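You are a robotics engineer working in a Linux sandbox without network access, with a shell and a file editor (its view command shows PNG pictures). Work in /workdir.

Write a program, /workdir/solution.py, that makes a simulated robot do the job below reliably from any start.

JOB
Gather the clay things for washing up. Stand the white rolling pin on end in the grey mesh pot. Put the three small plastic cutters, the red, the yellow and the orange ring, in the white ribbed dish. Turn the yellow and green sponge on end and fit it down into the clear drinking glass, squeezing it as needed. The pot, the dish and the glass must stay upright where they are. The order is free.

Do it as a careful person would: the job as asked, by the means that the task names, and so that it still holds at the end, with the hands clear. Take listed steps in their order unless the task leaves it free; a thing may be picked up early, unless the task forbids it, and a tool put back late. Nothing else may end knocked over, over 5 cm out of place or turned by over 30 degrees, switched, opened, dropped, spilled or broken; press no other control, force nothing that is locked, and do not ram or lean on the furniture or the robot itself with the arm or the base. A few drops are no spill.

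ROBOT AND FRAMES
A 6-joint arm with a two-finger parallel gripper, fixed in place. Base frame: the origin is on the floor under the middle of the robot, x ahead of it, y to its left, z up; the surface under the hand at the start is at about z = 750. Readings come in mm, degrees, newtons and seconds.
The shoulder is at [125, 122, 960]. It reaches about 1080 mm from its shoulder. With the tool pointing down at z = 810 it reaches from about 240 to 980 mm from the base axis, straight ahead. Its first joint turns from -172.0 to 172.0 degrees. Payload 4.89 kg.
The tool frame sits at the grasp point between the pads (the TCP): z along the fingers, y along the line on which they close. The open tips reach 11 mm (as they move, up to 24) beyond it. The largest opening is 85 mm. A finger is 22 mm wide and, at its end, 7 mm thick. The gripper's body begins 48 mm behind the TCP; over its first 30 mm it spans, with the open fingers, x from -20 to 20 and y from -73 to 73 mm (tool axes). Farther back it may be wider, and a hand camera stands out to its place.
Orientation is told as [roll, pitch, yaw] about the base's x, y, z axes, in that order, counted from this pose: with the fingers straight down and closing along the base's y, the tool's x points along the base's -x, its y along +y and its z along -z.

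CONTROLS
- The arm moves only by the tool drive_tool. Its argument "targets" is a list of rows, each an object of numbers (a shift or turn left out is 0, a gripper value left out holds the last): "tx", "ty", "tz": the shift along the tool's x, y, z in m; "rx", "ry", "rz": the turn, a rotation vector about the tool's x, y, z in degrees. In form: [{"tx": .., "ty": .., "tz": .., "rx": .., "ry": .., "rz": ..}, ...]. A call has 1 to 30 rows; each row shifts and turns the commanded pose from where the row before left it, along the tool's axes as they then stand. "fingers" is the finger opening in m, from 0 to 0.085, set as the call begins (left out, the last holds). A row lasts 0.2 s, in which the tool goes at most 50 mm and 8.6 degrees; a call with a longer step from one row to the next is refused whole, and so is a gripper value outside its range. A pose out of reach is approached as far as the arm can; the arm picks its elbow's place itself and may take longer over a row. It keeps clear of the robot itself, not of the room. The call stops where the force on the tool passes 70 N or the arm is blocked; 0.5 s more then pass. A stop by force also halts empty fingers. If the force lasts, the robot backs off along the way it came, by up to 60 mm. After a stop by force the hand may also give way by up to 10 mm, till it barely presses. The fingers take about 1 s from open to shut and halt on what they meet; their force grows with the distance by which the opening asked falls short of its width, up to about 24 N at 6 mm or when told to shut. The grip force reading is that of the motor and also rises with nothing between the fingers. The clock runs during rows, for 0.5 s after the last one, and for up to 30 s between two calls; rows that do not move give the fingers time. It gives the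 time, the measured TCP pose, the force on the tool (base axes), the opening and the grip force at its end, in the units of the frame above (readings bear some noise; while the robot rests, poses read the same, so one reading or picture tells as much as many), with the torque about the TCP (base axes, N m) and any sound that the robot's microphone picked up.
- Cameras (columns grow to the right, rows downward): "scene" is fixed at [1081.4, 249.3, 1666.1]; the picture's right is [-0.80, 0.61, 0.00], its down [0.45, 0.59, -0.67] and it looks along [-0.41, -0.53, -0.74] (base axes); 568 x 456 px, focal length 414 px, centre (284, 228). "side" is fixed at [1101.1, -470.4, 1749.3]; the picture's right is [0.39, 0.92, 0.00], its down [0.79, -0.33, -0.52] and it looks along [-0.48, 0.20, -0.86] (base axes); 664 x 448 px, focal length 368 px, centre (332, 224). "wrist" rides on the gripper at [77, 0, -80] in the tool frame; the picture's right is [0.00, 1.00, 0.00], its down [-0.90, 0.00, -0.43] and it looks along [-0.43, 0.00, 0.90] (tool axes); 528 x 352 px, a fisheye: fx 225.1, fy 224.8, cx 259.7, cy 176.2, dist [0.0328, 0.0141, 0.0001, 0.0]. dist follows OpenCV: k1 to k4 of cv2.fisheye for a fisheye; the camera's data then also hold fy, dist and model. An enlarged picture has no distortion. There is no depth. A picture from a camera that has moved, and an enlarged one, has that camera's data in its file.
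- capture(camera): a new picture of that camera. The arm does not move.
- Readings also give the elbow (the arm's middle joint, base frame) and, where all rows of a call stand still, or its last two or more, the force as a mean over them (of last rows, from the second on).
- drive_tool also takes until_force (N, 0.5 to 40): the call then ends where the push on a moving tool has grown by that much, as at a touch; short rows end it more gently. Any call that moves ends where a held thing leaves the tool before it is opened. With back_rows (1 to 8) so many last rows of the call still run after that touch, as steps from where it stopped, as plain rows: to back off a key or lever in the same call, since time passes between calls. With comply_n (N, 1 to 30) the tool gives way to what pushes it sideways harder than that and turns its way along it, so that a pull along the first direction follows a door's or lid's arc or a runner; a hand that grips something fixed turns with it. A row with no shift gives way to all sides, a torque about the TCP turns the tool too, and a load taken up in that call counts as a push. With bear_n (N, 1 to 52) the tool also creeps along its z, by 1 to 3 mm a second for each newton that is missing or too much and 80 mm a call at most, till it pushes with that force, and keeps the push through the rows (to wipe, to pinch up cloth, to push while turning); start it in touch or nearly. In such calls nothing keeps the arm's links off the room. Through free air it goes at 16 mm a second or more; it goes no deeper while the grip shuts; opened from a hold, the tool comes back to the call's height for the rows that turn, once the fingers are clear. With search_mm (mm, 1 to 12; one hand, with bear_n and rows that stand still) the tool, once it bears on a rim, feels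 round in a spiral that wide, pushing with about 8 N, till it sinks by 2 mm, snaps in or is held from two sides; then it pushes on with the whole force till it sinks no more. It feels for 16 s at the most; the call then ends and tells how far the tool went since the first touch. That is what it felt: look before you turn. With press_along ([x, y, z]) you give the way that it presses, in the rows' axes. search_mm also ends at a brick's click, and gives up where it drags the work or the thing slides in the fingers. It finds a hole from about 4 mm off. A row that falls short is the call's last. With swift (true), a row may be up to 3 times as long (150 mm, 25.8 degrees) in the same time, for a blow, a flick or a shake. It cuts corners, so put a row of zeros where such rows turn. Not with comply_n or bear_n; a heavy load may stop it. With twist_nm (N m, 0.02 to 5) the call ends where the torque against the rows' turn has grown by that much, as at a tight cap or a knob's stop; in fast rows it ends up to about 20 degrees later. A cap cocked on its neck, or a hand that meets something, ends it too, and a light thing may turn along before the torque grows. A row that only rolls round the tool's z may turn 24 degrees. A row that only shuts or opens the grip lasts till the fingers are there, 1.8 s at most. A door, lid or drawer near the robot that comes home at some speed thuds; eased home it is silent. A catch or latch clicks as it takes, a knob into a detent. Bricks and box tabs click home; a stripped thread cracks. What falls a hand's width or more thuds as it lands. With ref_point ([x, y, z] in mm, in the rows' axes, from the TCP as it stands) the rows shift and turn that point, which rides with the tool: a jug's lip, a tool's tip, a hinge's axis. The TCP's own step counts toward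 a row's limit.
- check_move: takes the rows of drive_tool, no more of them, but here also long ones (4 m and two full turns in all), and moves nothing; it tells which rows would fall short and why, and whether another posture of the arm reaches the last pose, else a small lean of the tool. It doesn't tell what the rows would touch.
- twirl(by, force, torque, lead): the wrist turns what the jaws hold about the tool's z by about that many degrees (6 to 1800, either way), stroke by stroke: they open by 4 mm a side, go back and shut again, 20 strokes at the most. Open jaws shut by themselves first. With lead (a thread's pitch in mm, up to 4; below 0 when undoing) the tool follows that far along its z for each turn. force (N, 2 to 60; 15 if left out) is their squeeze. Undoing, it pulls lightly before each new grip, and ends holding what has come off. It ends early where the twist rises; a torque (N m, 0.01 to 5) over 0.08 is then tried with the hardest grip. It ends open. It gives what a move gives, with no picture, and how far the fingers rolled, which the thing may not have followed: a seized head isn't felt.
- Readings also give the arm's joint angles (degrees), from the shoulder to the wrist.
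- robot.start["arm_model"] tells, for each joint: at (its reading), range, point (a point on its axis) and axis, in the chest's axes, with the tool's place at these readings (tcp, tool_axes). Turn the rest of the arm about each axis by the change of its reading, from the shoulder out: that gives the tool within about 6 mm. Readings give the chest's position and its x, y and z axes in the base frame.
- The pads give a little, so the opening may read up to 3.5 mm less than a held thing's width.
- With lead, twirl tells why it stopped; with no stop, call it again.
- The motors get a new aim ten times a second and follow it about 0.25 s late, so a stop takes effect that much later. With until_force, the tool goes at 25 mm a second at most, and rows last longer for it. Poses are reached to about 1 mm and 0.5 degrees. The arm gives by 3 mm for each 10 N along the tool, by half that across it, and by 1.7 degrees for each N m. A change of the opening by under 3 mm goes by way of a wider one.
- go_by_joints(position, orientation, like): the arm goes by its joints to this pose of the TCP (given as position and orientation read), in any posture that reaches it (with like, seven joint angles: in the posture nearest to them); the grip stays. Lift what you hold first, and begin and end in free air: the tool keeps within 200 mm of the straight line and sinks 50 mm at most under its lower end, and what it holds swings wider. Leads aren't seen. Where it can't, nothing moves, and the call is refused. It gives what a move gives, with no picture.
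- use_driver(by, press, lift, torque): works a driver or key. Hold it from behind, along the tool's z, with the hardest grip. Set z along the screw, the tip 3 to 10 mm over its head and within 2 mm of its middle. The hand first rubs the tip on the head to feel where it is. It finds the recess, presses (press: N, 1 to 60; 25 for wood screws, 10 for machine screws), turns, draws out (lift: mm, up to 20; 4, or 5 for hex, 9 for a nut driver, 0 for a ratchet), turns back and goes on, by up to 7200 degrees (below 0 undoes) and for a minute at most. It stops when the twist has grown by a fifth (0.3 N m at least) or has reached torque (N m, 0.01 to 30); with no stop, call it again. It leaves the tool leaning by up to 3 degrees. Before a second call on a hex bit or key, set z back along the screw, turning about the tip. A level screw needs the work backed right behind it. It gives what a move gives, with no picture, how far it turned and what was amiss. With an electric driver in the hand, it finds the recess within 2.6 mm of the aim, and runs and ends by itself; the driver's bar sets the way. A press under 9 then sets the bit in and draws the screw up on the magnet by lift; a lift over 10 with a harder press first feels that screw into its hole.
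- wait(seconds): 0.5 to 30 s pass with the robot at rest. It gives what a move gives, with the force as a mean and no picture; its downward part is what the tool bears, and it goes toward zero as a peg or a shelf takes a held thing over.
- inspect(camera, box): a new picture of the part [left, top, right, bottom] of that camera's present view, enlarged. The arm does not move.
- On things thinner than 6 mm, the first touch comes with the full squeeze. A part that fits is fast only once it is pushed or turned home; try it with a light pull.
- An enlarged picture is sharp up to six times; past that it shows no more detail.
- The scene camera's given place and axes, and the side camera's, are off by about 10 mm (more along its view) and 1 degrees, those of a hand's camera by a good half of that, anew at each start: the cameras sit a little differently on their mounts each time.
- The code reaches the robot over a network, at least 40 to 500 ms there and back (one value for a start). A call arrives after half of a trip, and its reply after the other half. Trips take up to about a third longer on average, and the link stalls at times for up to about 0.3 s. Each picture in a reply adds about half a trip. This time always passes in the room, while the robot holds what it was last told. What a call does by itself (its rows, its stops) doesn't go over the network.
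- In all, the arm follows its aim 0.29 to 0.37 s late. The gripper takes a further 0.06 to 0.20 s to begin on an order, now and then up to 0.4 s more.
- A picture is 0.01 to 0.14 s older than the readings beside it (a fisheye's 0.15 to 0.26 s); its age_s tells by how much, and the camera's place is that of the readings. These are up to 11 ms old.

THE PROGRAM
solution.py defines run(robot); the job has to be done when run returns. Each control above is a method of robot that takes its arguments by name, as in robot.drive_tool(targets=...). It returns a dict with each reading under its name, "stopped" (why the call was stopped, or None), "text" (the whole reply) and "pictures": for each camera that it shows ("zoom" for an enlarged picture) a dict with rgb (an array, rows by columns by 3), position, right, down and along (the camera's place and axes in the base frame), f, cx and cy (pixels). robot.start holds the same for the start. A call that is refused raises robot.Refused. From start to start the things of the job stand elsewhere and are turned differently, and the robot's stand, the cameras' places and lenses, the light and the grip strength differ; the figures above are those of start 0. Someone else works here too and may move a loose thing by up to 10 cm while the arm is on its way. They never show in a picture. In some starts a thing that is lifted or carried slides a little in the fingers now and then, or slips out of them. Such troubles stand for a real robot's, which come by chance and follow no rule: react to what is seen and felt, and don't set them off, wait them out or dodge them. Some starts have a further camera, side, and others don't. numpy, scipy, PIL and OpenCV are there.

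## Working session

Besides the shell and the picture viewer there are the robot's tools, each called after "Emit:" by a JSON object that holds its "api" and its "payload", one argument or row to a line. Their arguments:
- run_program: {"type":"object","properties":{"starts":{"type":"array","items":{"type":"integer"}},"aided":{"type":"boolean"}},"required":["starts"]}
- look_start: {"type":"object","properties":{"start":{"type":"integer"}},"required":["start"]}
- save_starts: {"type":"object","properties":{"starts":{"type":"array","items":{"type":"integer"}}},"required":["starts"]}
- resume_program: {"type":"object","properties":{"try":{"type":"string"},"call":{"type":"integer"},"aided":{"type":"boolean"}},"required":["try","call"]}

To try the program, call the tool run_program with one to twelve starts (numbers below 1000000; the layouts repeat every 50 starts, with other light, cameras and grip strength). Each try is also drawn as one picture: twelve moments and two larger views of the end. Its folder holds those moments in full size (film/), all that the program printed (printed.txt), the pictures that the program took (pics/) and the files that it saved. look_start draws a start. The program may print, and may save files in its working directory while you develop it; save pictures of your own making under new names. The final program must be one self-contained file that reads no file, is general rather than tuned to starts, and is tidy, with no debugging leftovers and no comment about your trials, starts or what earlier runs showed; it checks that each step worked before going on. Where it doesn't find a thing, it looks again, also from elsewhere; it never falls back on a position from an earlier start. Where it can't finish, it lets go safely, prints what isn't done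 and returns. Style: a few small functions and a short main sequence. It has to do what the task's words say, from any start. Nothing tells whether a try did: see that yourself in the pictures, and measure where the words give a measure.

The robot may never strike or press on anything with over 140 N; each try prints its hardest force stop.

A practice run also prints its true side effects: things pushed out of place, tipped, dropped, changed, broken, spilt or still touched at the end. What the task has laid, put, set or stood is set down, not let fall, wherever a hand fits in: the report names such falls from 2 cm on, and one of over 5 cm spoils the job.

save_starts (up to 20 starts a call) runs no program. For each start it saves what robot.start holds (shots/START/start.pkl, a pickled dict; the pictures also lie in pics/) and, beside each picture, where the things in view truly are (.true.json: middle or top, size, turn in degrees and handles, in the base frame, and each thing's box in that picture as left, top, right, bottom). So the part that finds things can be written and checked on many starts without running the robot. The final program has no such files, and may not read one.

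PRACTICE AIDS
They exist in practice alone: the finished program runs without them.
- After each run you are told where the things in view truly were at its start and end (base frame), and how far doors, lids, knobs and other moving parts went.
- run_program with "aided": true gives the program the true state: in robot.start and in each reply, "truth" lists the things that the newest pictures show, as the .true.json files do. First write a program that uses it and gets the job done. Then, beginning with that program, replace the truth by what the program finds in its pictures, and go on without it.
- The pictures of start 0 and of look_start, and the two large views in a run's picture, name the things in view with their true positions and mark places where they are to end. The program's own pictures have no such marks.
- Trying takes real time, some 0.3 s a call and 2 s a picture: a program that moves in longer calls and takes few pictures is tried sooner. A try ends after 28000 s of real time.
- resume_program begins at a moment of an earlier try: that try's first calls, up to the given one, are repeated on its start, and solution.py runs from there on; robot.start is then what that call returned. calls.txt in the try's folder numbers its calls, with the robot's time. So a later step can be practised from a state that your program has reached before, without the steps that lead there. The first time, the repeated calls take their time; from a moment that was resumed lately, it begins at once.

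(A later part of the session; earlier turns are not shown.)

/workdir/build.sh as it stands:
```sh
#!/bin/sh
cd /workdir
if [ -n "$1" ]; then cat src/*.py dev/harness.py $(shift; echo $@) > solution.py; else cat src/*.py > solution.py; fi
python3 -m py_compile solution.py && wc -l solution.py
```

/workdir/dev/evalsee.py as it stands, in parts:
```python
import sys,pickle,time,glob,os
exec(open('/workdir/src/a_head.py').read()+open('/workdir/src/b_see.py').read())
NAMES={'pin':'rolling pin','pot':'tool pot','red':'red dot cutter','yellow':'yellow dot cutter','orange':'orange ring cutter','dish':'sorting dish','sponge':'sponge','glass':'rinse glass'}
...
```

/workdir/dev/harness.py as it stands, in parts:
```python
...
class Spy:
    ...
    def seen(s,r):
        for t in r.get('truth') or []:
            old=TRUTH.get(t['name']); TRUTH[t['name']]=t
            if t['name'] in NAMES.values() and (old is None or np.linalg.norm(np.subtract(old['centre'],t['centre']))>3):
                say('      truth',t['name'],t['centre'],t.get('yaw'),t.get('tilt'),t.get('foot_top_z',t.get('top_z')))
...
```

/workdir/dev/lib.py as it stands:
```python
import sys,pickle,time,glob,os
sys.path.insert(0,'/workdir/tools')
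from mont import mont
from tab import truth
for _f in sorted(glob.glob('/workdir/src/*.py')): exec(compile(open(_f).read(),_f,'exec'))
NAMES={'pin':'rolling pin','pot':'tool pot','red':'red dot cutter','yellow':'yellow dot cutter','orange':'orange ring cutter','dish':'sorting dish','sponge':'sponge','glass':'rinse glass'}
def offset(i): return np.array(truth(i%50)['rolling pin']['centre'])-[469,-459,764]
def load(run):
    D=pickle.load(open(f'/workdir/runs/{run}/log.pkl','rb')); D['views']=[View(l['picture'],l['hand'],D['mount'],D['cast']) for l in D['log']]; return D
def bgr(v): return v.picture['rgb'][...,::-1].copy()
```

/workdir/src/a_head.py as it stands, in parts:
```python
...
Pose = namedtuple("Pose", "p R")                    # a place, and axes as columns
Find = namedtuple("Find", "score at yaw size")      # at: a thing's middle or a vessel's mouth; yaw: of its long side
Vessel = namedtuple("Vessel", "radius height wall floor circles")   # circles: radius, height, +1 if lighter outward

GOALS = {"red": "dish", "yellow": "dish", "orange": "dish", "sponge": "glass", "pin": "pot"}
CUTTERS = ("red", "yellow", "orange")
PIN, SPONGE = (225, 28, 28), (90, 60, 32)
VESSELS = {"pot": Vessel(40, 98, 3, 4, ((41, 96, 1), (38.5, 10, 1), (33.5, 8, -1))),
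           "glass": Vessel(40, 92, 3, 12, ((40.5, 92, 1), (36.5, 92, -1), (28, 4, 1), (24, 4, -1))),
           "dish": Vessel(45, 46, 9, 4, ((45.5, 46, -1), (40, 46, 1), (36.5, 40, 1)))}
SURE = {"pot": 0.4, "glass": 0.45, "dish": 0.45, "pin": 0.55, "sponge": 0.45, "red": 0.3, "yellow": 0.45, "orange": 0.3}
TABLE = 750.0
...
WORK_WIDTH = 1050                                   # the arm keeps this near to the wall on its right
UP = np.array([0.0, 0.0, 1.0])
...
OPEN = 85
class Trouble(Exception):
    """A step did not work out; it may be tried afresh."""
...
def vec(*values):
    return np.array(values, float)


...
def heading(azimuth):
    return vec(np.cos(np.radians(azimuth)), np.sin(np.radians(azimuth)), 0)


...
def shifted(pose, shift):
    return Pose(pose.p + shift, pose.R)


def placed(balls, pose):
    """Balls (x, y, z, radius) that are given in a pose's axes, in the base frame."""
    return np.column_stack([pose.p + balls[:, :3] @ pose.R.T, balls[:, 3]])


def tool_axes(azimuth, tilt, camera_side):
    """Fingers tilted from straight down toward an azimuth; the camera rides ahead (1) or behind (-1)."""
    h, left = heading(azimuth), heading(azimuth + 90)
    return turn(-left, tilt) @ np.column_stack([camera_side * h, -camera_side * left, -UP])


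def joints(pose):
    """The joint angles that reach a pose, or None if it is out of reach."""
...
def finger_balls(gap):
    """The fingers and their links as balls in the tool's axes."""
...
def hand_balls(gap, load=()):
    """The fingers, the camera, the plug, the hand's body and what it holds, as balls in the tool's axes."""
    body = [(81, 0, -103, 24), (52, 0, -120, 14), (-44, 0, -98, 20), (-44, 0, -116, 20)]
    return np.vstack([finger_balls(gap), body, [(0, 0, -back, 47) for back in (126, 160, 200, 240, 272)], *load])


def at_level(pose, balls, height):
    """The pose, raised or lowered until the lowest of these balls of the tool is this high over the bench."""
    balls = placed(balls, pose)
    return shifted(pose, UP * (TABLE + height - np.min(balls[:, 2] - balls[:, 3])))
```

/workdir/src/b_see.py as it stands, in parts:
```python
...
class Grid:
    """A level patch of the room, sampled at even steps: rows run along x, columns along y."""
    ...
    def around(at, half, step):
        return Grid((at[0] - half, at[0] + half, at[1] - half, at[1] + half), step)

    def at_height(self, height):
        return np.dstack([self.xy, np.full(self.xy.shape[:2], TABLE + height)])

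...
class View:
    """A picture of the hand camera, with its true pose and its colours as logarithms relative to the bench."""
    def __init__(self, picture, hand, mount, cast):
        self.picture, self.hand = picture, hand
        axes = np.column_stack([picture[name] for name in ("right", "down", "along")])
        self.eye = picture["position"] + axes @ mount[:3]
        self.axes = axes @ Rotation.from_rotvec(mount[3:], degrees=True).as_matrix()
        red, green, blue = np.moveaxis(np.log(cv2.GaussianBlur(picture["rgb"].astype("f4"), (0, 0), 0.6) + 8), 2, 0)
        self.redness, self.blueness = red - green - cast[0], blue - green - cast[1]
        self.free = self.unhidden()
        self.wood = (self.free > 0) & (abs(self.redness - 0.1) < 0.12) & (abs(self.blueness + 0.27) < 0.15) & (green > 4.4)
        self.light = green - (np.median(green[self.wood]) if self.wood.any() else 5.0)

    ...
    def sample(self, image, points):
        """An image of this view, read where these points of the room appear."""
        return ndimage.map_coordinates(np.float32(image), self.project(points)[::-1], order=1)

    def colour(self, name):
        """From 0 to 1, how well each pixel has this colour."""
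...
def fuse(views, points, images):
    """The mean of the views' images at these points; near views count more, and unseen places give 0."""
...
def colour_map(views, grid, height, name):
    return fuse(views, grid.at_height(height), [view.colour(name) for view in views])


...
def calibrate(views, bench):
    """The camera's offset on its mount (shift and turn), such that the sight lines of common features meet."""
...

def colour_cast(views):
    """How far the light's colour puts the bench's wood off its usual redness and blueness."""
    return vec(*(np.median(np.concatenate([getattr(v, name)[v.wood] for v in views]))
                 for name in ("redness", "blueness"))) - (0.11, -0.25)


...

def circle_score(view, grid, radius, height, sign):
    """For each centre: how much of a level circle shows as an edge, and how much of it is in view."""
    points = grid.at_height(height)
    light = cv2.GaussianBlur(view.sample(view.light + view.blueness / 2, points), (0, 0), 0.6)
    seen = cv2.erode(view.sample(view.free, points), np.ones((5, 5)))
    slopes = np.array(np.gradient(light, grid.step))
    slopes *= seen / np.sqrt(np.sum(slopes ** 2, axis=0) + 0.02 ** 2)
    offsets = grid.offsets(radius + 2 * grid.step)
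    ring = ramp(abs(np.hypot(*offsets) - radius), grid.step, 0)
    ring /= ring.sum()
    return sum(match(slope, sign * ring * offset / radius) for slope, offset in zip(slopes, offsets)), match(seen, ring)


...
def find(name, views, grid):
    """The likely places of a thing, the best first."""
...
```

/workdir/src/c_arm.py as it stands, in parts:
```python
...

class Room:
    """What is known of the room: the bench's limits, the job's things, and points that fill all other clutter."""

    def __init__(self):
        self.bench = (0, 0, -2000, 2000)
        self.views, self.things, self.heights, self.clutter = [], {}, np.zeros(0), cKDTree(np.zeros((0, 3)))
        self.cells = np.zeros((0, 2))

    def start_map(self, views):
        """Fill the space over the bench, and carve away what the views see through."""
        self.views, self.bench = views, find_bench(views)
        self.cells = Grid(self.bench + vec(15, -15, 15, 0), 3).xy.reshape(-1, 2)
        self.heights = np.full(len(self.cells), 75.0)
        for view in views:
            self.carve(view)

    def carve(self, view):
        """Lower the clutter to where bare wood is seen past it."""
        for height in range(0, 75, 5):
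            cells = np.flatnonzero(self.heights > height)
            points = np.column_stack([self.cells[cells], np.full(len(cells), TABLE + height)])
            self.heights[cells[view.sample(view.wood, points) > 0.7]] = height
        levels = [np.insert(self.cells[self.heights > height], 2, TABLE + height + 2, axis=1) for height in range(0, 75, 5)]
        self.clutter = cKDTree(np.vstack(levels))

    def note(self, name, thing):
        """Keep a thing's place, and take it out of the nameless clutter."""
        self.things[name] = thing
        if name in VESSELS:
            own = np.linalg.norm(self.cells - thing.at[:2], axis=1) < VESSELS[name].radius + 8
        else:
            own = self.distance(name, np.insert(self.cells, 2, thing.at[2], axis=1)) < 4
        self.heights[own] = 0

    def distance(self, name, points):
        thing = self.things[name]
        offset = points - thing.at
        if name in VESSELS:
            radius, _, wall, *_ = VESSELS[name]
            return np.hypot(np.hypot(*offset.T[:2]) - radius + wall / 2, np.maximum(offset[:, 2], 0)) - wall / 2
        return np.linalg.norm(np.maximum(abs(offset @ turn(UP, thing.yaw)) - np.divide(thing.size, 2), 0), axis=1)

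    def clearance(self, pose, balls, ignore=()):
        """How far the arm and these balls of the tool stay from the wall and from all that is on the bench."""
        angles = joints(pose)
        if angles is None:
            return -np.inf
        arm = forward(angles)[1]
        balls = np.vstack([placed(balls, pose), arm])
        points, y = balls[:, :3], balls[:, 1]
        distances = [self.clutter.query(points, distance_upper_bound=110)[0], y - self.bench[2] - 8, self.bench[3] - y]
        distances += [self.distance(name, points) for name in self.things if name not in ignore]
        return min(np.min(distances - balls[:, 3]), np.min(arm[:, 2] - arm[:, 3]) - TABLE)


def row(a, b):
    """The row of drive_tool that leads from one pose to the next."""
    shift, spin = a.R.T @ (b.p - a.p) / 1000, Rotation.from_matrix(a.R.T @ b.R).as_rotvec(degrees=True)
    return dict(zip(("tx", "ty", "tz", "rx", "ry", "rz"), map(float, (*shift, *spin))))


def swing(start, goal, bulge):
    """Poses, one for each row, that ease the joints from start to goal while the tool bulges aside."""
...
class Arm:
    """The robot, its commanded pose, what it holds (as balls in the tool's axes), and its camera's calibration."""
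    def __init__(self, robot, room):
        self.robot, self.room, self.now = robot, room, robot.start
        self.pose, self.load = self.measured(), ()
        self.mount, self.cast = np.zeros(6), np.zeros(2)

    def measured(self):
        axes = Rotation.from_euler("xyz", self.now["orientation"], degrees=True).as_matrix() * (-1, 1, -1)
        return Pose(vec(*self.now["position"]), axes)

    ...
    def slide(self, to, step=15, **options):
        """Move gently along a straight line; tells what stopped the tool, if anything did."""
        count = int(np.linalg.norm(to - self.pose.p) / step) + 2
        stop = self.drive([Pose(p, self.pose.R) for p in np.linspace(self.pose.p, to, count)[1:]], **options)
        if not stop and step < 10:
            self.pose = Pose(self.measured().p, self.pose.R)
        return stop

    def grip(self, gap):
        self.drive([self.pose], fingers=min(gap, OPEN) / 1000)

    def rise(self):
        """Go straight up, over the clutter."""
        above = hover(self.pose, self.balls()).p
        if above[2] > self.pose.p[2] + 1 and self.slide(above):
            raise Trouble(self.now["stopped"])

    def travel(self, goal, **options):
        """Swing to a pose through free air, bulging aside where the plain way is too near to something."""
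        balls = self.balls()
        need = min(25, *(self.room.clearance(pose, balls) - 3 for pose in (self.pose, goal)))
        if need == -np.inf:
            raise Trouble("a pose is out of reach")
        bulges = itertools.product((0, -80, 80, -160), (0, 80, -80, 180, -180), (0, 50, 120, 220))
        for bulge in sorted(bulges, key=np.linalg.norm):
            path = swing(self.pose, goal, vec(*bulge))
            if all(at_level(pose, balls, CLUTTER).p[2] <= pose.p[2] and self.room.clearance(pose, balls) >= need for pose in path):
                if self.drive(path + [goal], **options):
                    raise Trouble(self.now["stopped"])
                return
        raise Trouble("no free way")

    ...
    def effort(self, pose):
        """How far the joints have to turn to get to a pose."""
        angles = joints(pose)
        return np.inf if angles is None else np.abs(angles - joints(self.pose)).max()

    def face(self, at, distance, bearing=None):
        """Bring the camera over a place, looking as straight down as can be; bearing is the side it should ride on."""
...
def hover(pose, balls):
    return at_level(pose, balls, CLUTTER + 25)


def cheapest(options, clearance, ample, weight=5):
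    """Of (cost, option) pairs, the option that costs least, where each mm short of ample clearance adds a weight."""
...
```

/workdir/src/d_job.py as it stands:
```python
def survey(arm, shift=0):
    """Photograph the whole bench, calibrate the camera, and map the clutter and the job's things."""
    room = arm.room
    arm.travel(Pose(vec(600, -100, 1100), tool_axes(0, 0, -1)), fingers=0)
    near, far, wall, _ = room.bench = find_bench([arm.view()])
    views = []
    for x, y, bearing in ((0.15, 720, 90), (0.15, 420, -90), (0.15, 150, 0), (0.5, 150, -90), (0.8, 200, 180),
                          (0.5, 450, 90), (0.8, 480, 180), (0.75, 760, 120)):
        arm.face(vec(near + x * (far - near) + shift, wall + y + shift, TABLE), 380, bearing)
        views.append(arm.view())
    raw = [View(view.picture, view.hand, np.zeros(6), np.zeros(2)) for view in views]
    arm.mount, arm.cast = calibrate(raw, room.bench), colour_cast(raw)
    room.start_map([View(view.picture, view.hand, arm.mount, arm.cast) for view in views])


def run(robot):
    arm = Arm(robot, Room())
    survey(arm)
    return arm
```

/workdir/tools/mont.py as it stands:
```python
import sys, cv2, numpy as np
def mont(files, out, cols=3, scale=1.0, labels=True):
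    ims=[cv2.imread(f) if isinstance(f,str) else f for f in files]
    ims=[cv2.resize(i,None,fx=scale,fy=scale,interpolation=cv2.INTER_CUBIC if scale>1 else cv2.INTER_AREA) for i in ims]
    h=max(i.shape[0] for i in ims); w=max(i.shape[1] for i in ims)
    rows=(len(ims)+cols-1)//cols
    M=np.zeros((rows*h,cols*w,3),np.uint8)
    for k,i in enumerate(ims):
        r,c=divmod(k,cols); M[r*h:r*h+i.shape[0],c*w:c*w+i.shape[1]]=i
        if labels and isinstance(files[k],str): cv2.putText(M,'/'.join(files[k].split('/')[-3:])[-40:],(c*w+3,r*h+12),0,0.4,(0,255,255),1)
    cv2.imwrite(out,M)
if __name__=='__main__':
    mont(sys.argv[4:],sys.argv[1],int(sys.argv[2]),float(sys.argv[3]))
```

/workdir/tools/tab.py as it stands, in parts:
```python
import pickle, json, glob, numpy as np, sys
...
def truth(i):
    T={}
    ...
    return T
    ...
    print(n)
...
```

```bash
cd /workdir && python3 - <<'E'
s=open('src/b_see.py').read()
a=s.index('def colour_cast'); b=s.index('def circle_score')
s=s[:a]+'''def colour_cast(view):
    """How far the light's colour puts the wood in front of the robot off its usual redness and blueness."""
    points = Grid((700, 1050, -400, 100), 4).at_height(0)
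    points = points[view.sample(view.free, points) > 0.99]
    return vec(*(np.median(view.sample(image, points)) for image in (view.redness, view.blueness))) - (0.12, -0.26)


def find_bench(views):
    """The near and far edges of the bench, the wall on its right, and the left end of the working strip."""
    grid = Grid((150, 1400, -1100, 100), 3)
    wood = fuse(views, grid.at_height(0), [view.wood for view in views]) > 0.5
    wall = grid.xy[0, (wood.sum(axis=0) * grid.step < 80) & (grid.xy[0, :, 1] < -300), 1].max(initial=-1100)
    rows = grid.xy[wood[:, grid.xy[0, :, 1] > wall].sum(axis=1) * grid.step > 80, 0, 0]
    if len(rows) < 50:
        raise Trouble("the bench is not in view")
    return rows[0], rows[-1], wall, wall + WORK_WIDTH


'''+s[b:]
s=s.replace('''        self.wood = (self.free > 0) & (abs(self.redness - 0.1) < 0.12) & (abs(self.blueness + 0.27) < 0.15) & (green > 4.4)
''','''        warmth = self.redness - self.blueness
        self.wood = (self.free > 0) & (abs(self.redness - 0.1) < 0.11) & (abs(warmth - 0.33) < 0.19) & (green > 4.3)
''')
open('src/b_see.py','w').write(s)
s=open('src/d_job.py').read()
a=s.index('    arm.travel(Pose'); b=s.index('def run')
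s=s[:a]+'''    arm.travel(Pose(vec(600, -200, 1100), tool_axes(0, 0, -1)), fingers=0)
    view = arm.view()
    arm.cast = arm.cast + colour_cast(view)
    room.bench = find_bench([View(view.picture, view.hand, arm.mount, arm.cast)])
    views = []
    for x, y, bearing in ((520, 720, 90), (900, 760, 120), (700, 450, 150), (950, 480, 180), (930, 200, 210),
                          (680, 170, 240), (400, 130, 270), (420, 400, 240)):
        arm.face(vec(x + shift, room.bench[2] + y + shift, TABLE), 380, bearing)
        views.append(arm.view())
    arm.mount = calibrate([View(view.picture, view.hand, np.zeros(6), arm.cast) for view in views], (250, 1200, *room.bench[2:]))
    room.start_map([View(view.picture, view.hand, arm.mount, arm.cast) for view in views])


'''+s[b:]
open('src/d_job.py','w').write(s)
E
cat > scratch/w0.py <<'E'
exec(open('/workdir/dev/lib.py').read())
o=[]
for i in range(30):
    s=pickle.load(open(f'shots/{i}/start.pkl','rb')); off=offset(i)
    pose=Pose(vec(*s['position']),tool_axes(0,0,-1))
    mk=lambda c:View(s['pictures']['wrist'],placed(finger_balls(85),pose),np.zeros(6),c)
    c=colour_cast(mk((0,0)))
    print(i,c.round(2),int(pose.p[1]-off[1]),np.array(find_bench([mk(c)])[:3])-off[[0,0,1]],end=' | ' if i%3<2 else '\n')
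E
python3 scratch/w0.py; ./build.sh dev
```

```text
0 [ 0.   -0.01] -97 [ 276. 1128. -599.] | 1 [-0.02  0.  ] -520 [  95.  968. -608.] | 2 [ 0.03 -0.08] -199 [ 251. 1034. -598.]
3 [-0.02  0.07] -38 [ 260. 1115. -598.] | 4 [ 0.06 -0.05] -56 [ 259. 1105. -615.] | 5 [ 0.   -0.08] -308 [ 237. 1158. -606.]
6 [ 0.02 -0.03] -72 [ 261. 1125. -614.] | 7 [-0.   -0.02] -98 [ 268. 1120. -598.] | 8 [ 0.01 -0.04] -265 [ 253. 1120. -603.]
9 [-0.01  0.01] -173 [ 254. 1088. -580.] | 10 [ 0.01 -0.04] 43 [ 245. 1115. -609.] | 11 [ 0.04 -0.01] 198 [ 256. 1129. -641.]
12 [-0.09  0.07] 42 [ 264. 1119. -584.] | 13 [ 0.01 -0.  ] -341 [ 259. 1126. -602.] | 14 [-0.01  0.04] -425 [ 211. 1156. -617.]
15 [-0.01  0.03] -381 [ 252. 1152. -612.] | 16 [ 0.02 -0.06] -241 [ 257. 1115. -585.] | 17 [-0.04  0.04] -474 [ 254. 1136. -602.]
18 [-0.01  0.01] -215 [ 257. 1139. -606.] | 19 [-0.01 -0.01] -240 [  98. 1127. -588.] | 20 [-0.02  0.01] -190 [ 253. 1114. -586.]
21 [-0.    0.02] -210 [ 255. 1119. -477.] | 22 [ 0.02 -0.  ] 126 [ 259. 1078. -581.] | 23 [ 0.04 -0.04] -341 [ 262. 1123. -599.]
24 [0.01 0.04] -255 [ 255. 1101. -602.] | 25 [ 0.   -0.01] -305 [ 245. 1115. -596.] | 26 [ 0.04 -0.03] 175 [ 265. 1129. -608.]
27 [-0.03  0.05] -235 [ 306. 1107. -576.] | 28 [0.02 0.03] 212 [ 177. 1071. -655.] | 29 [-0.02  0.03] -432 [ 244. 1096. -601.]
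621 solution.py
```

```bash
cd /workdir && python3 - <<'E'
s=open('src/c_arm.py').read()
a=s.index('class Room'); b=s.index('    def distance')
s=s[:a]+'''class Room:
    """What is known of the room: the bench's limits, the job's things, and how high the other clutter may be."""
    LEVELS = range(0, 75, 5)

    def __init__(self):
        self.bench, self.things, self.guesses = (0, 0, -2000, 2000), {}, {}
        self.cells, self.heights, self.clutter = np.zeros((0, 2)), np.zeros(0), None

    def start_map(self, views):
        """Fill the space over the bench, and carve away what the views see through."""
        self.bench = find_bench(views)
        self.cells = Grid(self.bench + vec(15, -15, 15, 0), 3).xy.reshape(-1, 2)
        self.heights = np.full(len(self.cells), self.LEVELS.stop)
        for view in views:
            self.carve(view)

    def carve(self, view):
        """Lower the clutter to where bare wood is seen past it."""
        for height in self.LEVELS:
            points = np.insert(self.cells, 2, TABLE + height, axis=1)
            self.heights[view.sample(view.wood, points) > 0.7] = height
            keep = self.heights > 0
            self.cells, self.heights = self.cells[keep], self.heights[keep]
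        self.clutter = None

    def note(self, name, thing):
        self.things[name], self.clutter = thing, None

    def nameless_clutter(self):
        """A search tree of points that fill the clutter, without the job's things."""
        if self.clutter is None:
            heights = self.heights.copy()
            for name, thing in self.things.items():
                if name in VESSELS:
                    heights[np.linalg.norm(self.cells - thing.at[:2], axis=1) < VESSELS[name].radius + 8] = 0
                else:
                    heights[self.distance(name, np.insert(self.cells, 2, thing.at[2], axis=1)) < 4] = 0
            self.clutter = cKDTree(np.vstack([np.insert(self.cells[heights > h], 2, TABLE + h + 3, axis=1) for h in self.LEVELS]))
        return self.clutter

'''+s[b:]
s=s.replace('''            points = np.insert(self.cells, 2, TABLE + height, axis=1)
            self.heights[view.sample(view.wood, points) > 0.7] = height
''','''            seen_past = view.sample(view.wood, np.insert(self.cells, 2, TABLE + height, axis=1)) > 0.7
            self.heights[seen_past & (self.heights > height)] = height
''')
s=s.replace('''        distances = [self.clutter.query(points, distance_upper_bound=110)[0], y - self.bench[2] - 8, self.bench[3] - y]
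''','''        distances = [self.nameless_clutter().query(points, distance_upper_bound=110)[0], y - self.bench[2], self.bench[3] - y]
''')
s=s.replace('''        return min(np.min(distances - balls[:, 3]), np.min(arm[:, 2] - arm[:, 3]) - TABLE)
''','''        return min(np.min(distances - balls[:, 3]), np.min(arm[:, 2] - arm[:, 3]) - TABLE)

    def clearance_down(self, pose, gap, load=(), ignore=()):
        """The least clearance of the hand on the straight way down from its hovering place to this pose."""
        top = hover(pose, hand_balls(gap, load))
        if joints(pose) is None or joints(top) is None:
            return -np.inf
        way = [self.clearance(Pose(p, pose.R), hand_balls(gap), ignore) for p in np.linspace(pose.p, top.p, 6)[:-1]]
        return min(*way, self.clearance(top, hand_balls(gap, load)) - 10)
''')
s=s.replace('''        self.pose, self.load = self.measured(), ()
''','''        self.pose, self.load, self.tried = self.measured(), (), []
''')
open('src/c_arm.py','w').write(s)
s=open('src/a_head.py').read()
s=s.replace('''Vessel = namedtuple''','''Move = namedtuple("Move", "pose gap hold")          # a grasp or a release; hold: the thing's pose in the tool's axes
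Vessel = namedtuple''')
open('src/a_head.py','w').write(s)
E
cat > src/d_job.py <<'E'
# ---------------------------------------------------------------- looking for things

def survey(arm, shift=0):
    """Photograph the whole bench, calibrate the camera, map the clutter, and guess where the job's things are."""
    room = arm.room
    arm.travel(Pose(vec(600, -200, 1120), tool_axes(0, 0, -1)))
    view = arm.view()
    arm.cast = arm.cast + colour_cast(view)
    if not room.guesses:
        room.bench = find_bench([View(view.picture, view.hand, arm.mount, arm.cast)])
    views = []
    for x, y, bearing in ((520, 720, 90), (900, 760, 120), (700, 450, 150), (950, 480, 180), (930, 200, 210),
                          (680, 170, 240), (400, 130, 270), (420, 400, 240)):
        arm.face(vec(x + shift, room.bench[2] + y + shift, TABLE), 380, bearing)
        views.append(arm.view())
    arm.mount = calibrate([View(view.picture, view.hand, np.zeros(6), arm.cast) for view in views], (250, 1200, *room.bench[2:]))
    views = [View(view.picture, view.hand, arm.mount, arm.cast) for view in views]
    room.start_map(views)
    for name in SURE:
        finds = find(name, views, Grid(room.bench, 4 if name in ("pin", "sponge") else 2))
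        room.guesses[name] = [guess for guess in finds if guess.score > SURE[name] / 2]
        if name not in room.things and room.guesses[name]:
            room.note(name, room.guesses[name].pop(0))


def spot(arm, name, near):
    """Look for a thing around a place, from where the hand is; notes it and tells whether it is there."""
    finds = find(name, [arm.view()], Grid.around(near, 230 if name == "pin" else 160, 1.5))
    if name in CUTTERS and finds:
        finds = find(name, [arm.view(finds[0].at)], Grid.around(finds[0].at, 30, 0.5))
    if finds and finds[0].score > SURE[name]:
        arm.room.note(name, finds[0])
        return True
    return False


def locate(arm, name):
    """Find a thing from close by: where it was last, at the other likely places, and then after a new survey."""
    room = arm.room
    for afresh in (False, True):
        if afresh:
            room.things.pop(name, None)
            survey(arm, shift=np.random.uniform(0, 50))
        for guess in [room.things[name]] * (name in room.things) + room.guesses[name]:
            arm.face(vec(*guess.at[:2], TABLE), 290)
            if spot(arm, name, guess.at):
                return
    raise Trouble(f"the {name} is not to be seen")


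def showing(view, name, vessel):
    """The area of the thing's colour that is seen inside its vessel."""
    shape = VESSELS[GOALS[name]]
    grid = Grid.around(vessel.at, shape.radius, 1)
    inside = np.linalg.norm(grid.xy - vessel.at[:2], axis=-1) < shape.radius - shape.wall - 2
    return colour_map([view], grid, 12 if name in CUTTERS else shape.height, name)[inside].sum()


# ---------------------------------------------------------------- planning

def load_balls(name, hold):
    """A held thing as balls in the tool's axes."""
    if name in CUTTERS:
        return [(*hold.p, 8)]
    length, width, thickness = PIN if name == "pin" else SPONGE
    along = np.linspace(-1, 1, length // 15) * (length - thickness) / 2
    return placed(np.array([(x, y * (width - thickness) / 2, 0, thickness / 2) for x in along for y in (-1, 1)]), hold)


def grasp_at(thing, point, axes, foot, gap):
    """The grasp with the TCP at a point, or over it as low as the fingers can go; foot: the way to the thing's foot."""
    pose = max(Pose(point, axes), at_level(Pose(point, axes), finger_balls(14), 2), key=lambda pose: pose.p[2])
    own = np.column_stack([foot, axes[:, 1], np.cross(foot, axes[:, 1])])
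    return Move(pose, int(min(gap, OPEN)), Pose((thing.at - pose.p) @ axes, axes.T @ own))


def grasps(name, thing):
    """(cost, grasp) pairs: a cutter from above across its narrow way, a long thing with the hand aslant along it."""
    if name in CUTTERS:
        for swerve, tilt, side in itertools.product(range(0, 360, 15), (0, 12, 25, 38), (1, -1)):
            width = np.hypot(*(heading(swerve)[:2] * (thing.size[1], thing.size[0])))
            axes = tool_axes(thing.yaw + swerve, tilt, side)
            point = thing.at - (22 - tilt / 4) * axes[:, 2]
            yield 0.8 * tilt + 6 * (width - thing.size[1]), grasp_at(thing, point, axes, -UP, width + 9)
    else:
        behind, spare, tilts = (15, 11, range(25, 51, 5)) if name == "pin" else (22, 16, range(25, 66, 5))
        for end, tilt in itertools.product((0, 180), tilts):
            foot = heading(thing.yaw + end) if thing.size[0] > thing.size[2] else -UP
            axes = tool_axes(thing.yaw + end, tilt, 1)
            yield abs(tilt - 42), grasp_at(thing, thing.at - behind * foot, axes, foot, thing.size[1] + spare)


def releases(name, hold, gap, vessel):
    """(cost, release) pairs: a cutter on the dish's floor, a long thing upright in the middle of its vessel."""
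    if name in CUTTERS:
        for azimuth, tilt, side, ahead in itertools.product(range(0, 360, 30), (0, 15, 28, 40), (1, -1), (-15, 0, 15)):
            axes = tool_axes(azimuth, tilt, side)
            pose = Pose(vessel.at + ahead * heading(azimuth) - axes @ hold.p, axes)
            yield 0.5 * tilt - 0.2 * ahead, Move(at_level(pose, finger_balls(gap), VESSELS["dish"].floor + 1), gap + 5, hold)
    else:
        height, gap = (VESSELS["pot"].floor + PIN[0] / 2, 46) if name == "pin" else (VESSELS["glass"].height + 8, 70)
        for azimuth in range(0, 360, 10):
            axes = tool_axes(azimuth, 0, 1)[:, (2, 1, 0)] * (1, 1, -1) @ hold.R.T
            yield 0, Move(Pose(vec(*vessel.at[:2], TABLE + height) - axes @ hold.p, axes), gap, hold)


def choose(arm, options, clearance, ample):
    """The best move, mindful also of the joints' travel and of poses that failed before."""
    def extra(pose):
        failed = sum(np.linalg.norm(pose.p - old.p) < 12 and np.trace(pose.R.T @ old.R) > 2.9 for old in arm.tried)
        return arm.effort(pose) / 20 + 25 * failed
    return cheapest([(cost + extra(move.pose), move) for cost, move in options], clearance, ample)


def plan_release(arm, name, hold, gap):
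    room, load = arm.room, load_balls(name, hold)
    return choose(arm, releases(name, hold, gap, room.things[GOALS[name]]),
                  lambda move: room.clearance_down(move.pose, move.gap, load), 6)


def plan_grasp(arm, name):
    """A clear grasp from which the thing can also be put where it belongs."""
    def clearance(move):
        clear = arm.room.clearance_down(move.pose, move.gap, ignore=[name])
        try:
            return clear if clear < -2 or name in CUTTERS or plan_release(arm, name, move.hold, 30) else None
        except Trouble:
            return -np.inf
    return choose(arm, grasps(name, arm.room.things[name]), clearance, 6 if name in CUTTERS else 12)


# ---------------------------------------------------------------- handling

def line_up(arm, name, plan, **options):
    """Hover over the planned move and look at the named thing from there, until it stays where it was seen."""
    for _ in range(4):
        move, before = plan(), arm.room.things[name].at
        arm.travel(hover(move.pose, hand_balls(move.gap, arm.load)), gap=None if len(arm.load) else move.gap)
        if not spot(arm, name, before):
            locate(arm, name)
        elif np.linalg.norm(arm.room.things[name].at - before) < 8:
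            move = plan()
            arm.travel(hover(move.pose, hand_balls(move.gap, arm.load)), gap=None if len(arm.load) else move.gap)
            return move
    raise Trouble(f"the {name} does not stay in view")


def lower(arm, pose, beyond, force):
    """Go down to a pose, and beyond it, until the tool touches something; tells how far above the pose it ended."""
    if not arm.slide(pose.p + 25 * UP, 8, until_force=force):
        arm.slide(pose.p - beyond * UP, 4, until_force=force)
    return arm.pose.p[2] - pose.p[2]


def check_hold(arm, name):
    if name == "sponge":
        held = arm.view().colour("sponge")[150:250, 240:280].mean() > 0.5
    else:
        held = 5 < arm.gap < 34
    if not held:
        raise Trouble(f"the {name} is not in the hand")


def pick(arm, name):
    """Grip a thing and lift it over the clutter; gives the grasp."""
    locate(arm, name)
    grasp = line_up(arm, name, lambda: plan_grasp(arm, name))
    arm.tried.append(grasp.pose)
    if lower(arm, grasp.pose, 0, 4) > 4:
        raise Trouble(f"the fingers met something on the way to the {name}")
    arm.grip(grasp.hold and (arm.room.things[name].size[1] / 2 if name == "sponge" else 0))
    arm.load = load_balls(name, grasp.hold)
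    arm.room.things.pop(name)
    arm.rise()
    check_hold(arm, name)
    return grasp


def let_go(arm, gap):
    """Open the fingers, draw them back along their length, and rise."""
    arm.grip(gap)
    arm.load = ()
    arm.slide(arm.pose.p - (70 * arm.pose.R[:, 2] if gap > 35 else 0))
    arm.rise()


def set_down(arm, name, hold):
    """Lower the held thing into its vessel by touch, and let it go."""
    release = line_up(arm, GOALS[name], lambda: plan_release(arm, name, hold, arm.gap))
    check_hold(arm, name)
    short = lower(arm, release.pose, *((0, 5) if name == "sponge" else (12, 2.5)))
    if short > (25 if name == "pin" else 15):
        raise Trouble(f"the {name} met something on its way in")
    middle = arm.pose.p + arm.pose.R @ hold.p
    let_go(arm, release.gap) if arm.room.note(name, Find(1, middle, 0, {"pin": (50, 50, 225), "sponge": (60, 60, 90)}.get(name, (14, 14, 14)))) is None else 0


def press_home(arm):
    """Push the sponge down into the glass with shut fingers; tells how high its top then is."""
    glass, options = arm.room.things["glass"], []
    for azimuth, tilt, side in itertools.product(range(0, 360, 20), (0, 10, 20, 30, 40), (1, -1)):
        axes = tool_axes(azimuth, tilt, side)
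        pose = at_level(Pose(glass.at - (24 + tilt / 5) * axes[:, 2], axes), finger_balls(0), VESSELS["glass"].height + 3)
        options.append((tilt, Move(pose, 0, None)))
    press = choose(arm, options, lambda move: arm.room.clearance_down(move.pose, 0, ignore=["sponge", "glass"]), 12).pose
    above = shifted(press, 80 * UP)
    arm.travel(above, gap=0)
    short = lower(arm, press, 0, 9)
    arm.slide(above.p)
    arm.room.note("sponge", Find(1, glass.at + (short - 30) * UP, 0, (60, 60, 90)))
    return short


def is_done(arm, name):
    vessel = GOALS[name]
    arm.face(arm.room.things[vessel].at, 330 if name == "pin" else 230)
    spot(arm, vessel, arm.room.things[vessel].at)
    return showing(arm.view(), name, arm.room.things[vessel]) > 30


def put_away(arm, name):
    grasp = pick(arm, name)
    set_down(arm, name, grasp.hold)
    if name == "sponge":
        press_home(arm)
    return is_done(arm, name)


def run(robot):
    arm = Arm(robot, Room())
    arm.grip(0)
    survey(arm)
    for name in VESSELS:
        locate(arm, name)
    for name in GOALS:
        try:
            put_away(arm, name)
        except Trouble as trouble:
            print(name, trouble)
            if len(arm.load):
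                return
            arm.rise()
E
python3 - <<'E'
s=open('/workdir/src/c_arm.py').read()
s=s.replace('''    def travel(self, goal, **options):
        """Swing to a pose through free air, bulging aside where the plain way is too near to something."""
        balls = self.balls()
''','''    def travel(self, goal, gap=None):
        """Swing to a pose through free air, bulging aside where the plain way is too near to something."""
        options = {} if gap is None else {"fingers": gap / 1000}
        balls = hand_balls(max(self.gap, gap or 0), self.load)
''')
open('/workdir/src/c_arm.py','w').write(s)
E
./build.sh dev
```

```text
859 solution.py
```

Emit:
{"api": "run_program", "payload": {
  "starts": [14],
  "aided": true
}}

```text
start 14: the program ran to its end; ended at 181 s after 67 calls; force stops 0; side effects: cutter yellow is still touched; picture: runs/011_start14/film.png
truly, at the start (base frame, mm): rolling pin middle [519.0, -459.0, 764.0], turned 41.0 degrees; tool pot middle [380.0, -460.0, 799.0], turned -90.0 degrees; red dot cutter middle [524.0, -293.0, 756.0], turned -90.0 degrees; sorting dish middle [869.0, -311.0, 773.0], turned 131.0 degrees; yellow dot cutter middle [531.0, -316.0, 756.0], turned -105.0 degrees; orange ring cutter middle [357.0, -295.0, 755.0], turned 95.0 degrees; sponge middle [957.0, 143.0, 766.0]; rinse glass middle [863.0, -64.0, 796.0], turned 116.0 degrees; oval steel scraper middle [395.0, -351.0, 752.0], turned 8.0 degrees; black clay patty middle [396.0, -307.0, 753.0]; ball stylus middle [520.0, -503.0, 755.0], turned 41.0 degrees; needle tool middle [556.0, -504.0, 754.0], turned 25.0 degrees; daisy charm middle [371.0, -179.0, 758.0], turned -90.0 degrees; chain-nose pliers middle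 [586.0, -540.0, 756.0], turned -90.0 degrees; daisy charm middle [364.0, -162.0, 758.0], turned -90.0 degrees; two-flower charm middle [382.0, -164.0, 758.0], turned -150.0 degrees
truly, at the end (base frame, mm): rolling pin middle [519.0, -459.0, 764.0], turned 41.0 degrees; tool pot middle [380.0, -460.0, 799.0], turned -90.0 degrees; red dot cutter middle [868.0, -313.0, 765.0], turned -120.0 degrees; sorting dish middle [869.0, -311.0, 773.0], turned 131.0 degrees; yellow dot cutter middle [868.0, -310.0, 777.0], turned -150.0 degrees; sponge middle [957.0, 143.0, 766.0]; rinse glass middle [863.0, -64.0, 796.0], turned 116.0 degrees; UV lamp drawer middle [810.0, -424.0, 768.0], slid to 0.0 (shut 0.0, open 85.0); lid of the box for ear hooks middle [762.0, -238.0, 759.0], turned -58.0 degrees; resin jar lid middle [715.0, -300.0, 801.0], turned -98.0 degrees; UV curing lamp middle [810.0, -450.0, 786.0], turned -180.0 degrees; resin jar middle [715.0, -300.0, 776.0], turned -98.0 degrees; UV lamp start key middle [775.0, -435.0, 824.0], slid to -0.0 (shut 0.0, open 2.0); pink baked pendant middle [713.0, -190.0, 752.0], turned 80.0 degrees; gift box lid middle [1050.0, -200.0, 756.0], turned -90.0 degrees; white cabochon mould middle [692.0, -435.0, 754.0], turned -99.0 degrees
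truly, parts that move: UV lamp start key slides from 0 (shut) to 2 (open) mm: -0 at the start, -0 to -0 on the way, -0 at the end; UV lamp drawer slides from 0 (shut) to 85 (open) mm: 0 at the start, 0 to 0 on the way, 0 at the end; pliers handle turns from 0 (shut) to 14 (open) degrees: -0 at the start, -0 to -0 on the way, -0 at the end
yellow the yellow met something on its way in
```

```bash
cd /workdir && tail -n +22 runs/011_start14/log.txt | cut -c1-250
```

```text
12 t32.4 cpu0.1 rows26  [880.1, -333.8, 1029.8] [0, 15, 120] F [0.3, -0.5, -0.1] gap 0.0 24.7  
13 capture {'camera': 'wrist'} cpu0.0
14 t36.9 cpu0.0 rows13  [729.3, -364.2, 1030.9] [0, 15, 60] F [-0.3, -1.2, 0.5] gap 0.0 24.7  
15 capture {'camera': 'wrist'} cpu0.0
16 t41.3 cpu0.0 rows13  [400.1, -388.7, 1029.6] [0, 15, 90] F [0.0, 0.9, 0.0] gap 0.0 24.8  
17 capture {'camera': 'wrist'} cpu0.0
18 t45.2 cpu0.1 rows10  [469.9, -133.0, 1029.0] [0, 15, 60] F [-0.1, -0.2, 0.2] gap 0.0 25.3  
19 capture {'camera': 'wrist'} cpu0.0
  >> calibrate = [ 4.8 -3.6  4.3  0.7  0.3 -0.4]
  >> find_bench = [_ _ _]
  >> find pot = [Find(0.30 [ 379. -462.  848.] y0 None) Find(0.22 [859. -66. 848.] y0 None) Find(0.15 [ 549. -564.  848.] y0 None)]
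  >> find glass = [Find(0.46 [863. -64. 842.] y0 None) Find(0.13 [335. -86. 842.] y0 None) Find(0.13 [ 395. -290.  842.] y0 None)]
  >> find dish = [Find(0.62 [ 869. -310.  796.] y0 None) Find(0.18 [ 719. -312.  796.] y0 None) Find(0.17 [313. 164. 796.] y0 None)]
  >> find pin = [Find(0.78 [ 517. -460.  764.] y42 [225  28  28]) Find(0.35 [ 349. -160.  764.] y96 [225  28  28])]
  >> find sponge = [Find(0.81 [957. 140. 766.] y114 [90 60 32]) Find(0.55 [945. 132. 780.] y114 [90 32 60]) Find(0.31 [961. 116. 795.] y24 [60 32 90])]
  >> find red = [Find(0.91 [ 523.  -294.1  757. ] y90 [18. 14. 13.]) Find(0.11 [ 588.4 -140.3  757. ] y50 [26.3 12.7 13. ]) Find(0.09 [ 576.9 -123.4  757. ] y40 [24.8 14.3 13. ])]
  >> find yellow = [Find(0.90 [ 529.4 -316.7  757. ] y65 [17.2 15.5 13. ]) Find(0.20 [ 591.6 -533.5  757. ] y150 [27.3 19.3 13. ]) Find(0.18 [ 594.9 -562.4  757. ] y55 [25.3 18.5 13. ])]
  >> find orange = [Find(0.72 [ 358.8 -295.5  757. ] y0 [22. 20. 13.]) Find(0.06 [ 524.8 -293.7  757. ] y30 [22.9 21.3 13. ]) Find(0.04 [562.9 -84.  757. ] y160 [25.4 16.9 13. ])]
20 t74.6 cpu25.8 rows12  [456.3, -416.9, 940.3] [0, 15, 30] F [-0.4, 0.3, 0.7] gap 0.0 25.6  
21 capture {'camera': 'wrist'} cpu0.0
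  >> find pot = [Find(0.64 [ 379.5 -460.   848. ] y0 None) Find(0.25 [ 285.  -320.5  848. ] y0 None) Find(0.23 [ 538.5 -554.5  848. ] y0 None)]
22 t80.9 cpu0.3 rows21  [819.1, 11.8, 940.5] [0, 15, 120] F [-1.9, 0.0, 0.6] gap 0.0 24.1  
23 capture {'camera': 'wrist'} cpu0.0
  >> find glass = [Find(0.75 [862. -65. 842.] y0 None) Find(0.17 [1021. -185.  842.] y0 None) Find(0.16 [ 724.  -201.5  842. ] y0 None)]
24 t85.2 cpu0.5 rows10  [824.9, -233.7, 940.7] [0, 15, 120] F [0.4, -0.1, 0.0] gap 0.0 24.2  
25 capture {'camera': 'wrist'} cpu0.0
  >> find dish = [Find(0.81 [ 868. -311.  796.] y0 None) Find(0.29 [ 715.  -285.5  796. ] y0 None) Find(0.23 [ 790.  -453.5  796. ] y0 None)]
26 t89.8 cpu0.5 rows12  [523.1, -206.3, 941.2] [0, 15, 90] F [-0.1, -0.2, 1.3] gap 0.0 24.7  
27 capture {'camera': 'wrist'} cpu0.0
  >> find red = [Find(0.86 [ 523.4 -294.4  757. ] y90 [18.  13.5 13. ]) Find(0.09 [ 587.1 -141.7  757. ] y35 [21.   8.4 13. ]) Find(0.09 [ 587.1 -141.7  757. ] y35 [21.   8.4 13. ])]
28 capture {'camera': 'wrist'} cpu0.2
29 inspect {'camera': 'wrist', 'box': [199, 57, 309, 167]} cpu0.1
  >> find red = [Find(0.73 [ 522.5 -293.8  757. ] y90 [18.  14.5 13. ])]
  >> plan_grasp red = [Pose([ 522.5 -293.8  779. ] z[ 0.  0. -1.] x[ 0.26 -0.97  0.  ]) 23 Pose([ 0.  0. 22.] z[-1. -0.  0.] x[0. 0. 1.])]
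30 t94.4 cpu0.3 rows5 {'fingers': 0.023} [522.4, -294.6, 903.6] [0, 0, 105] F [-0.4, 0.0, -0.3] gap 22.9 0.0  
31 capture {'camera': 'wrist'} cpu0.0
  >> find red = [Find(0.93 [ 522.9 -292.5  757. ] y90 [18.  13.5 13. ]) Find(0.16 [ 587.1 -143.6  757. ] y50 [22.8  7.6 13. ])]
32 capture {'camera': 'wrist'} cpu0.1
33 inspect {'camera': 'wrist', 'box': [197, 102, 307, 212]} cpu0.1
  >> find red = [Find(0.88 [ 522.2 -291.5  757. ] y90 [18.5 14.  13. ])]
  >> plan_grasp red = [Pose([ 522.2 -291.5  779. ] z[ 0.  0. -1.] x[-0. -1.  0.]) 23 Pose([ 0.  0. 22.] z[-1.  0.  0.] x[0. 0. 1.])]
34 t98.8 cpu0.2 rows4 {'fingers': 0.023} [521.7, -291.9, 903.7] [0, 0, 90] F [-0.6, -0.4, -0.7] gap 22.9 0.0  
35 t104.0 cpu0.0 rows13 {'until_force': 4} [521.0, -291.1, 804.1] [0, 0, 90] F [-0.2, 0.4, -0.8] gap 22.9 0.0  
36 t106.5 cpu0.0 rows7 {'until_force': 4} [523.2, -292.2, 778.9] [0, 0, 90] F [0.4, 0.8, -0.1] gap 22.9 0.1  
37 t108.3 cpu0.0 rows1 {'fingers': 0.0} [523.3, -292.2, 778.9] [0, 0, 90] F [0.3, -0.1, 0.8] gap 12.7 32.2  
38 t111.3 cpu0.0 rows9  [523.7, -291.6, 909.4] [0, 0, 90] F [0.0, -0.4, 0.2] gap 12.7 32.3  
      truth red dot cutter [524.0, -292.0, 887.0] -90.0 0 [881.0, 894.0]
  >> plan_release red = [Pose([ 868. -311.  779.] z[ 0.  0. -1.] x[-0.5  -0.87  0.  ]) 18 Pose([ 0.  0. 22.] z[-1.  0.  0.] x[0. 0. 1.])]
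39 t116.4 cpu1.2 rows14  [868.2, -311.3, 910.0] [0, 0, 60] F [-0.1, 0.4, -0.3] gap 12.7 31.8  
      truth red dot cutter [868.0, -312.0, 888.0] -120.0 1 [881.0, 894.0]
40 capture {'camera': 'wrist'} cpu0.0
  >> find dish = [Find(0.71 [ 868.5 -312.   796. ] y0 None) Find(0.25 [ 715.5 -315.   796. ] y0 None) Find(0.24 [1002. -237.  796.] y0 None)]
  >> plan_release red = [Pose([ 868.5 -312.   779. ] z[ 0.  0. -1.] x[-0.5  -0.87  0.  ]) 18 Pose([ 0.  0. 22.] z[-1.  0.  0.] x[0. 0. 1.])]
41 t120.3 cpu1.4 rows4  [867.9, -312.2, 909.9] [0, 0, 60] F [-0.3, 0.2, -0.5] gap 12.7 31.7  
42 t125.7 cpu0.0 rows14 {'until_force': 2.5} [868.1, -311.3, 803.9] [0, 0, 60] F [0.5, -0.4, 0.0] gap 12.7 31.7  
      truth red dot cutter [868.0, -312.0, 782.0] -120.0 1 [775.0, 788.0]
43 t128.1 cpu0.0 rows10 {'until_force': 2.5} [868.7, -311.9, 786.5] [0, 0, 60] F [0.6, -0.5, 0.1] gap 12.7 30.9 stopped in row 7: the force on the tool changed by as much as was asked; the commanded pose now lies on the ro 
      truth red dot cutter [868.0, -313.0, 765.0] -120.0 1 [758.0, 771.0]
44 t129.8 cpu0.0 rows1 {'fingers': 0.018} [868.6, -311.9, 786.5] [0, 0, 60] F [0.1, -0.3, 0.3] gap 17.9 0.0  
45 t131.2 cpu0.0 rows1  [868.6, -311.9, 786.5] [0, 0, 60] F [0.1, -1.0, -0.7] gap 17.9 0.0  
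46 t133.9 cpu0.0 rows8  [868.7, -311.9, 904.0] [0, 0, 60] F [-0.1, -0.7, 0.4] gap 17.9 0.0  
47 t136.8 cpu0.1 rows8  [868.5, -231.0, 927.6] [0, 15, 90] F [-0.5, -0.3, -0.5] gap 17.9 0.0  
48 capture {'camera': 'wrist'} cpu0.0
  >> find dish = [Find(0.80 [ 867.5 -311.5  796. ] y0 None) Find(0.31 [ 720.5 -313.   796. ] y0 None) Find(0.23 [ 794. -373.  796.] y0 None)]
49 capture {'camera': 'wrist'} cpu0.2
  >> showing red = 107.30
  >> is_done red = True
  >> put_away red = True
50 t142.2 cpu0.2 rows13  [605.7, -272.8, 940.7] [0, 15, 30] F [0.3, 0.4, 0.2] gap 17.9 0.1  
51 capture {'camera': 'wrist'} cpu0.0
  >> find yellow = [Find(0.94 [ 529.2 -316.1  757. ] y70 [15.3 14.4 13. ])]
52 capture {'camera': 'wrist'} cpu0.1
53 inspect {'camera': 'wrist', 'box': [200, 56, 310, 166]} cpu0.0
  >> find yellow = [Find(0.97 [ 530.1 -315.2  757. ] y160 [15.8 15.1 13. ])]
  >> plan_grasp yellow = [Pose([ 530.1 -315.2  779. ] z[ 0.  0. -1.] x[-0.94  0.34  0.  ]) 24 Pose([ 0.  0. 22.] z[-1.  0.  0.] x[0. 0. 1.])]
54 t148.1 cpu0.2 rows12 {'fingers': 0.024} [530.8, -316.6, 903.2] [0, 0, -20] F [-0.5, -0.7, -0.1] gap 24.1 0.0  
55 capture {'camera': 'wrist'} cpu0.0
  >> find yellow = [Find(0.94 [ 529.5 -315.6  757. ] y70 [15.  14.8 13. ])]
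56 capture {'camera': 'wrist'} cpu0.1
57 inspect {'camera': 'wrist', 'box': [199, 99, 309, 209]} cpu0.0
  >> find yellow = [Find(0.98 [ 530.9 -315.3  757. ] y160 [16.3 14.5 13. ])]
  >> plan_grasp yellow = [Pose([ 530.9 -315.3  779. ] z[ 0.  0. -1.] x[-0.94  0.34  0.  ]) 23 Pose([ 0.  0. 22.] z[-1.  0.  0.] x[0. 0. 1.])]
58 t152.3 cpu0.2 rows4 {'fingers': 0.023} [530.8, -316.6, 903.2] [0, 0, -20] F [0.5, 0.1, -0.4] gap 24.1 0.0  
59 t157.5 cpu0.0 rows13 {'until_force': 4} [531.6, -315.5, 803.8] [0, 0, -20] F [-0.2, -0.3, 0.1] gap 24.1 0.0  
60 t160.1 cpu0.0 rows7 {'until_force': 4} [530.7, -315.7, 779.9] [0, 0, -20] F [-0.3, 0.2, -1.1] gap 24.1 0.1  
61 t161.8 cpu0.0 rows1 {'fingers': 0.0} [530.7, -315.7, 779.9] [0, 0, -20] F [0.4, -0.8, 0.6] gap 13.6 31.9  
62 t164.9 cpu0.0 rows9  [529.4, -315.0, 909.5] [0, 0, -20] F [-0.2, 0.9, 0.0] gap 13.6 32.2  
      truth yellow dot cutter [529.0, -315.0, 886.0] -117.0 89 [879.0, 893.0]
  >> plan_release yellow = [Pose([ 867.5 -311.5  779. ] z[ 0.  0. -1.] x[-0.87  0.5   0.  ]) 19 Pose([ 0.  0. 22.] z[-1.  0.  0.] x[0. 0. 1.])]
63 t169.8 cpu1.2 rows13  [865.4, -311.2, 909.6] [0, 0, -30] F [-0.3, 0.0, -0.6] gap 13.6 31.6  
      truth yellow dot cutter [865.0, -311.0, 886.0] -148.0 89 [880.0, 893.0]
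64 capture {'camera': 'wrist'} cpu0.0
  >> find dish = [Find(0.76 [ 868. -311.  796.] y0 None) Find(0.29 [ 710.5 -285.5  796. ] y0 None) Find(0.21 [ 926.5 -449.   796. ] y0 None)]
  >> plan_release yellow = [Pose([ 868. -311.  779.] z[ 0.  0. -1.] x[-0.87  0.5   0.  ]) 19 Pose([ 0.  0. 22.] z[-1.  0.  0.] x[0. 0. 1.])]
65 t174.2 cpu1.8 rows4  [867.5, -310.4, 909.7] [0, 0, -30] F [0.5, -0.3, -0.2] gap 13.6 31.6  
66 t179.6 cpu0.0 rows14 {'until_force': 2.5} [868.0, -309.7, 803.0] [0, 0, -30] F [0.6, -0.3, 0.3] gap 13.0 31.4  
      truth yellow dot cutter [868.0, -310.0, 780.0] -148.0 89 [773.0, 786.0]
67 t181.1 cpu0.0 rows10 {'until_force': 2.5} [868.1, -310.2, 800.7] [0, 0, -30] F [0.6, -0.4, 2.0] gap 13.0 31.8 stopped in row 3: the force on the tool changed by as much as was asked; the commanded pose now lies on the ro 
  !! put_away ['yellow'] the yellow met something on its way in
```

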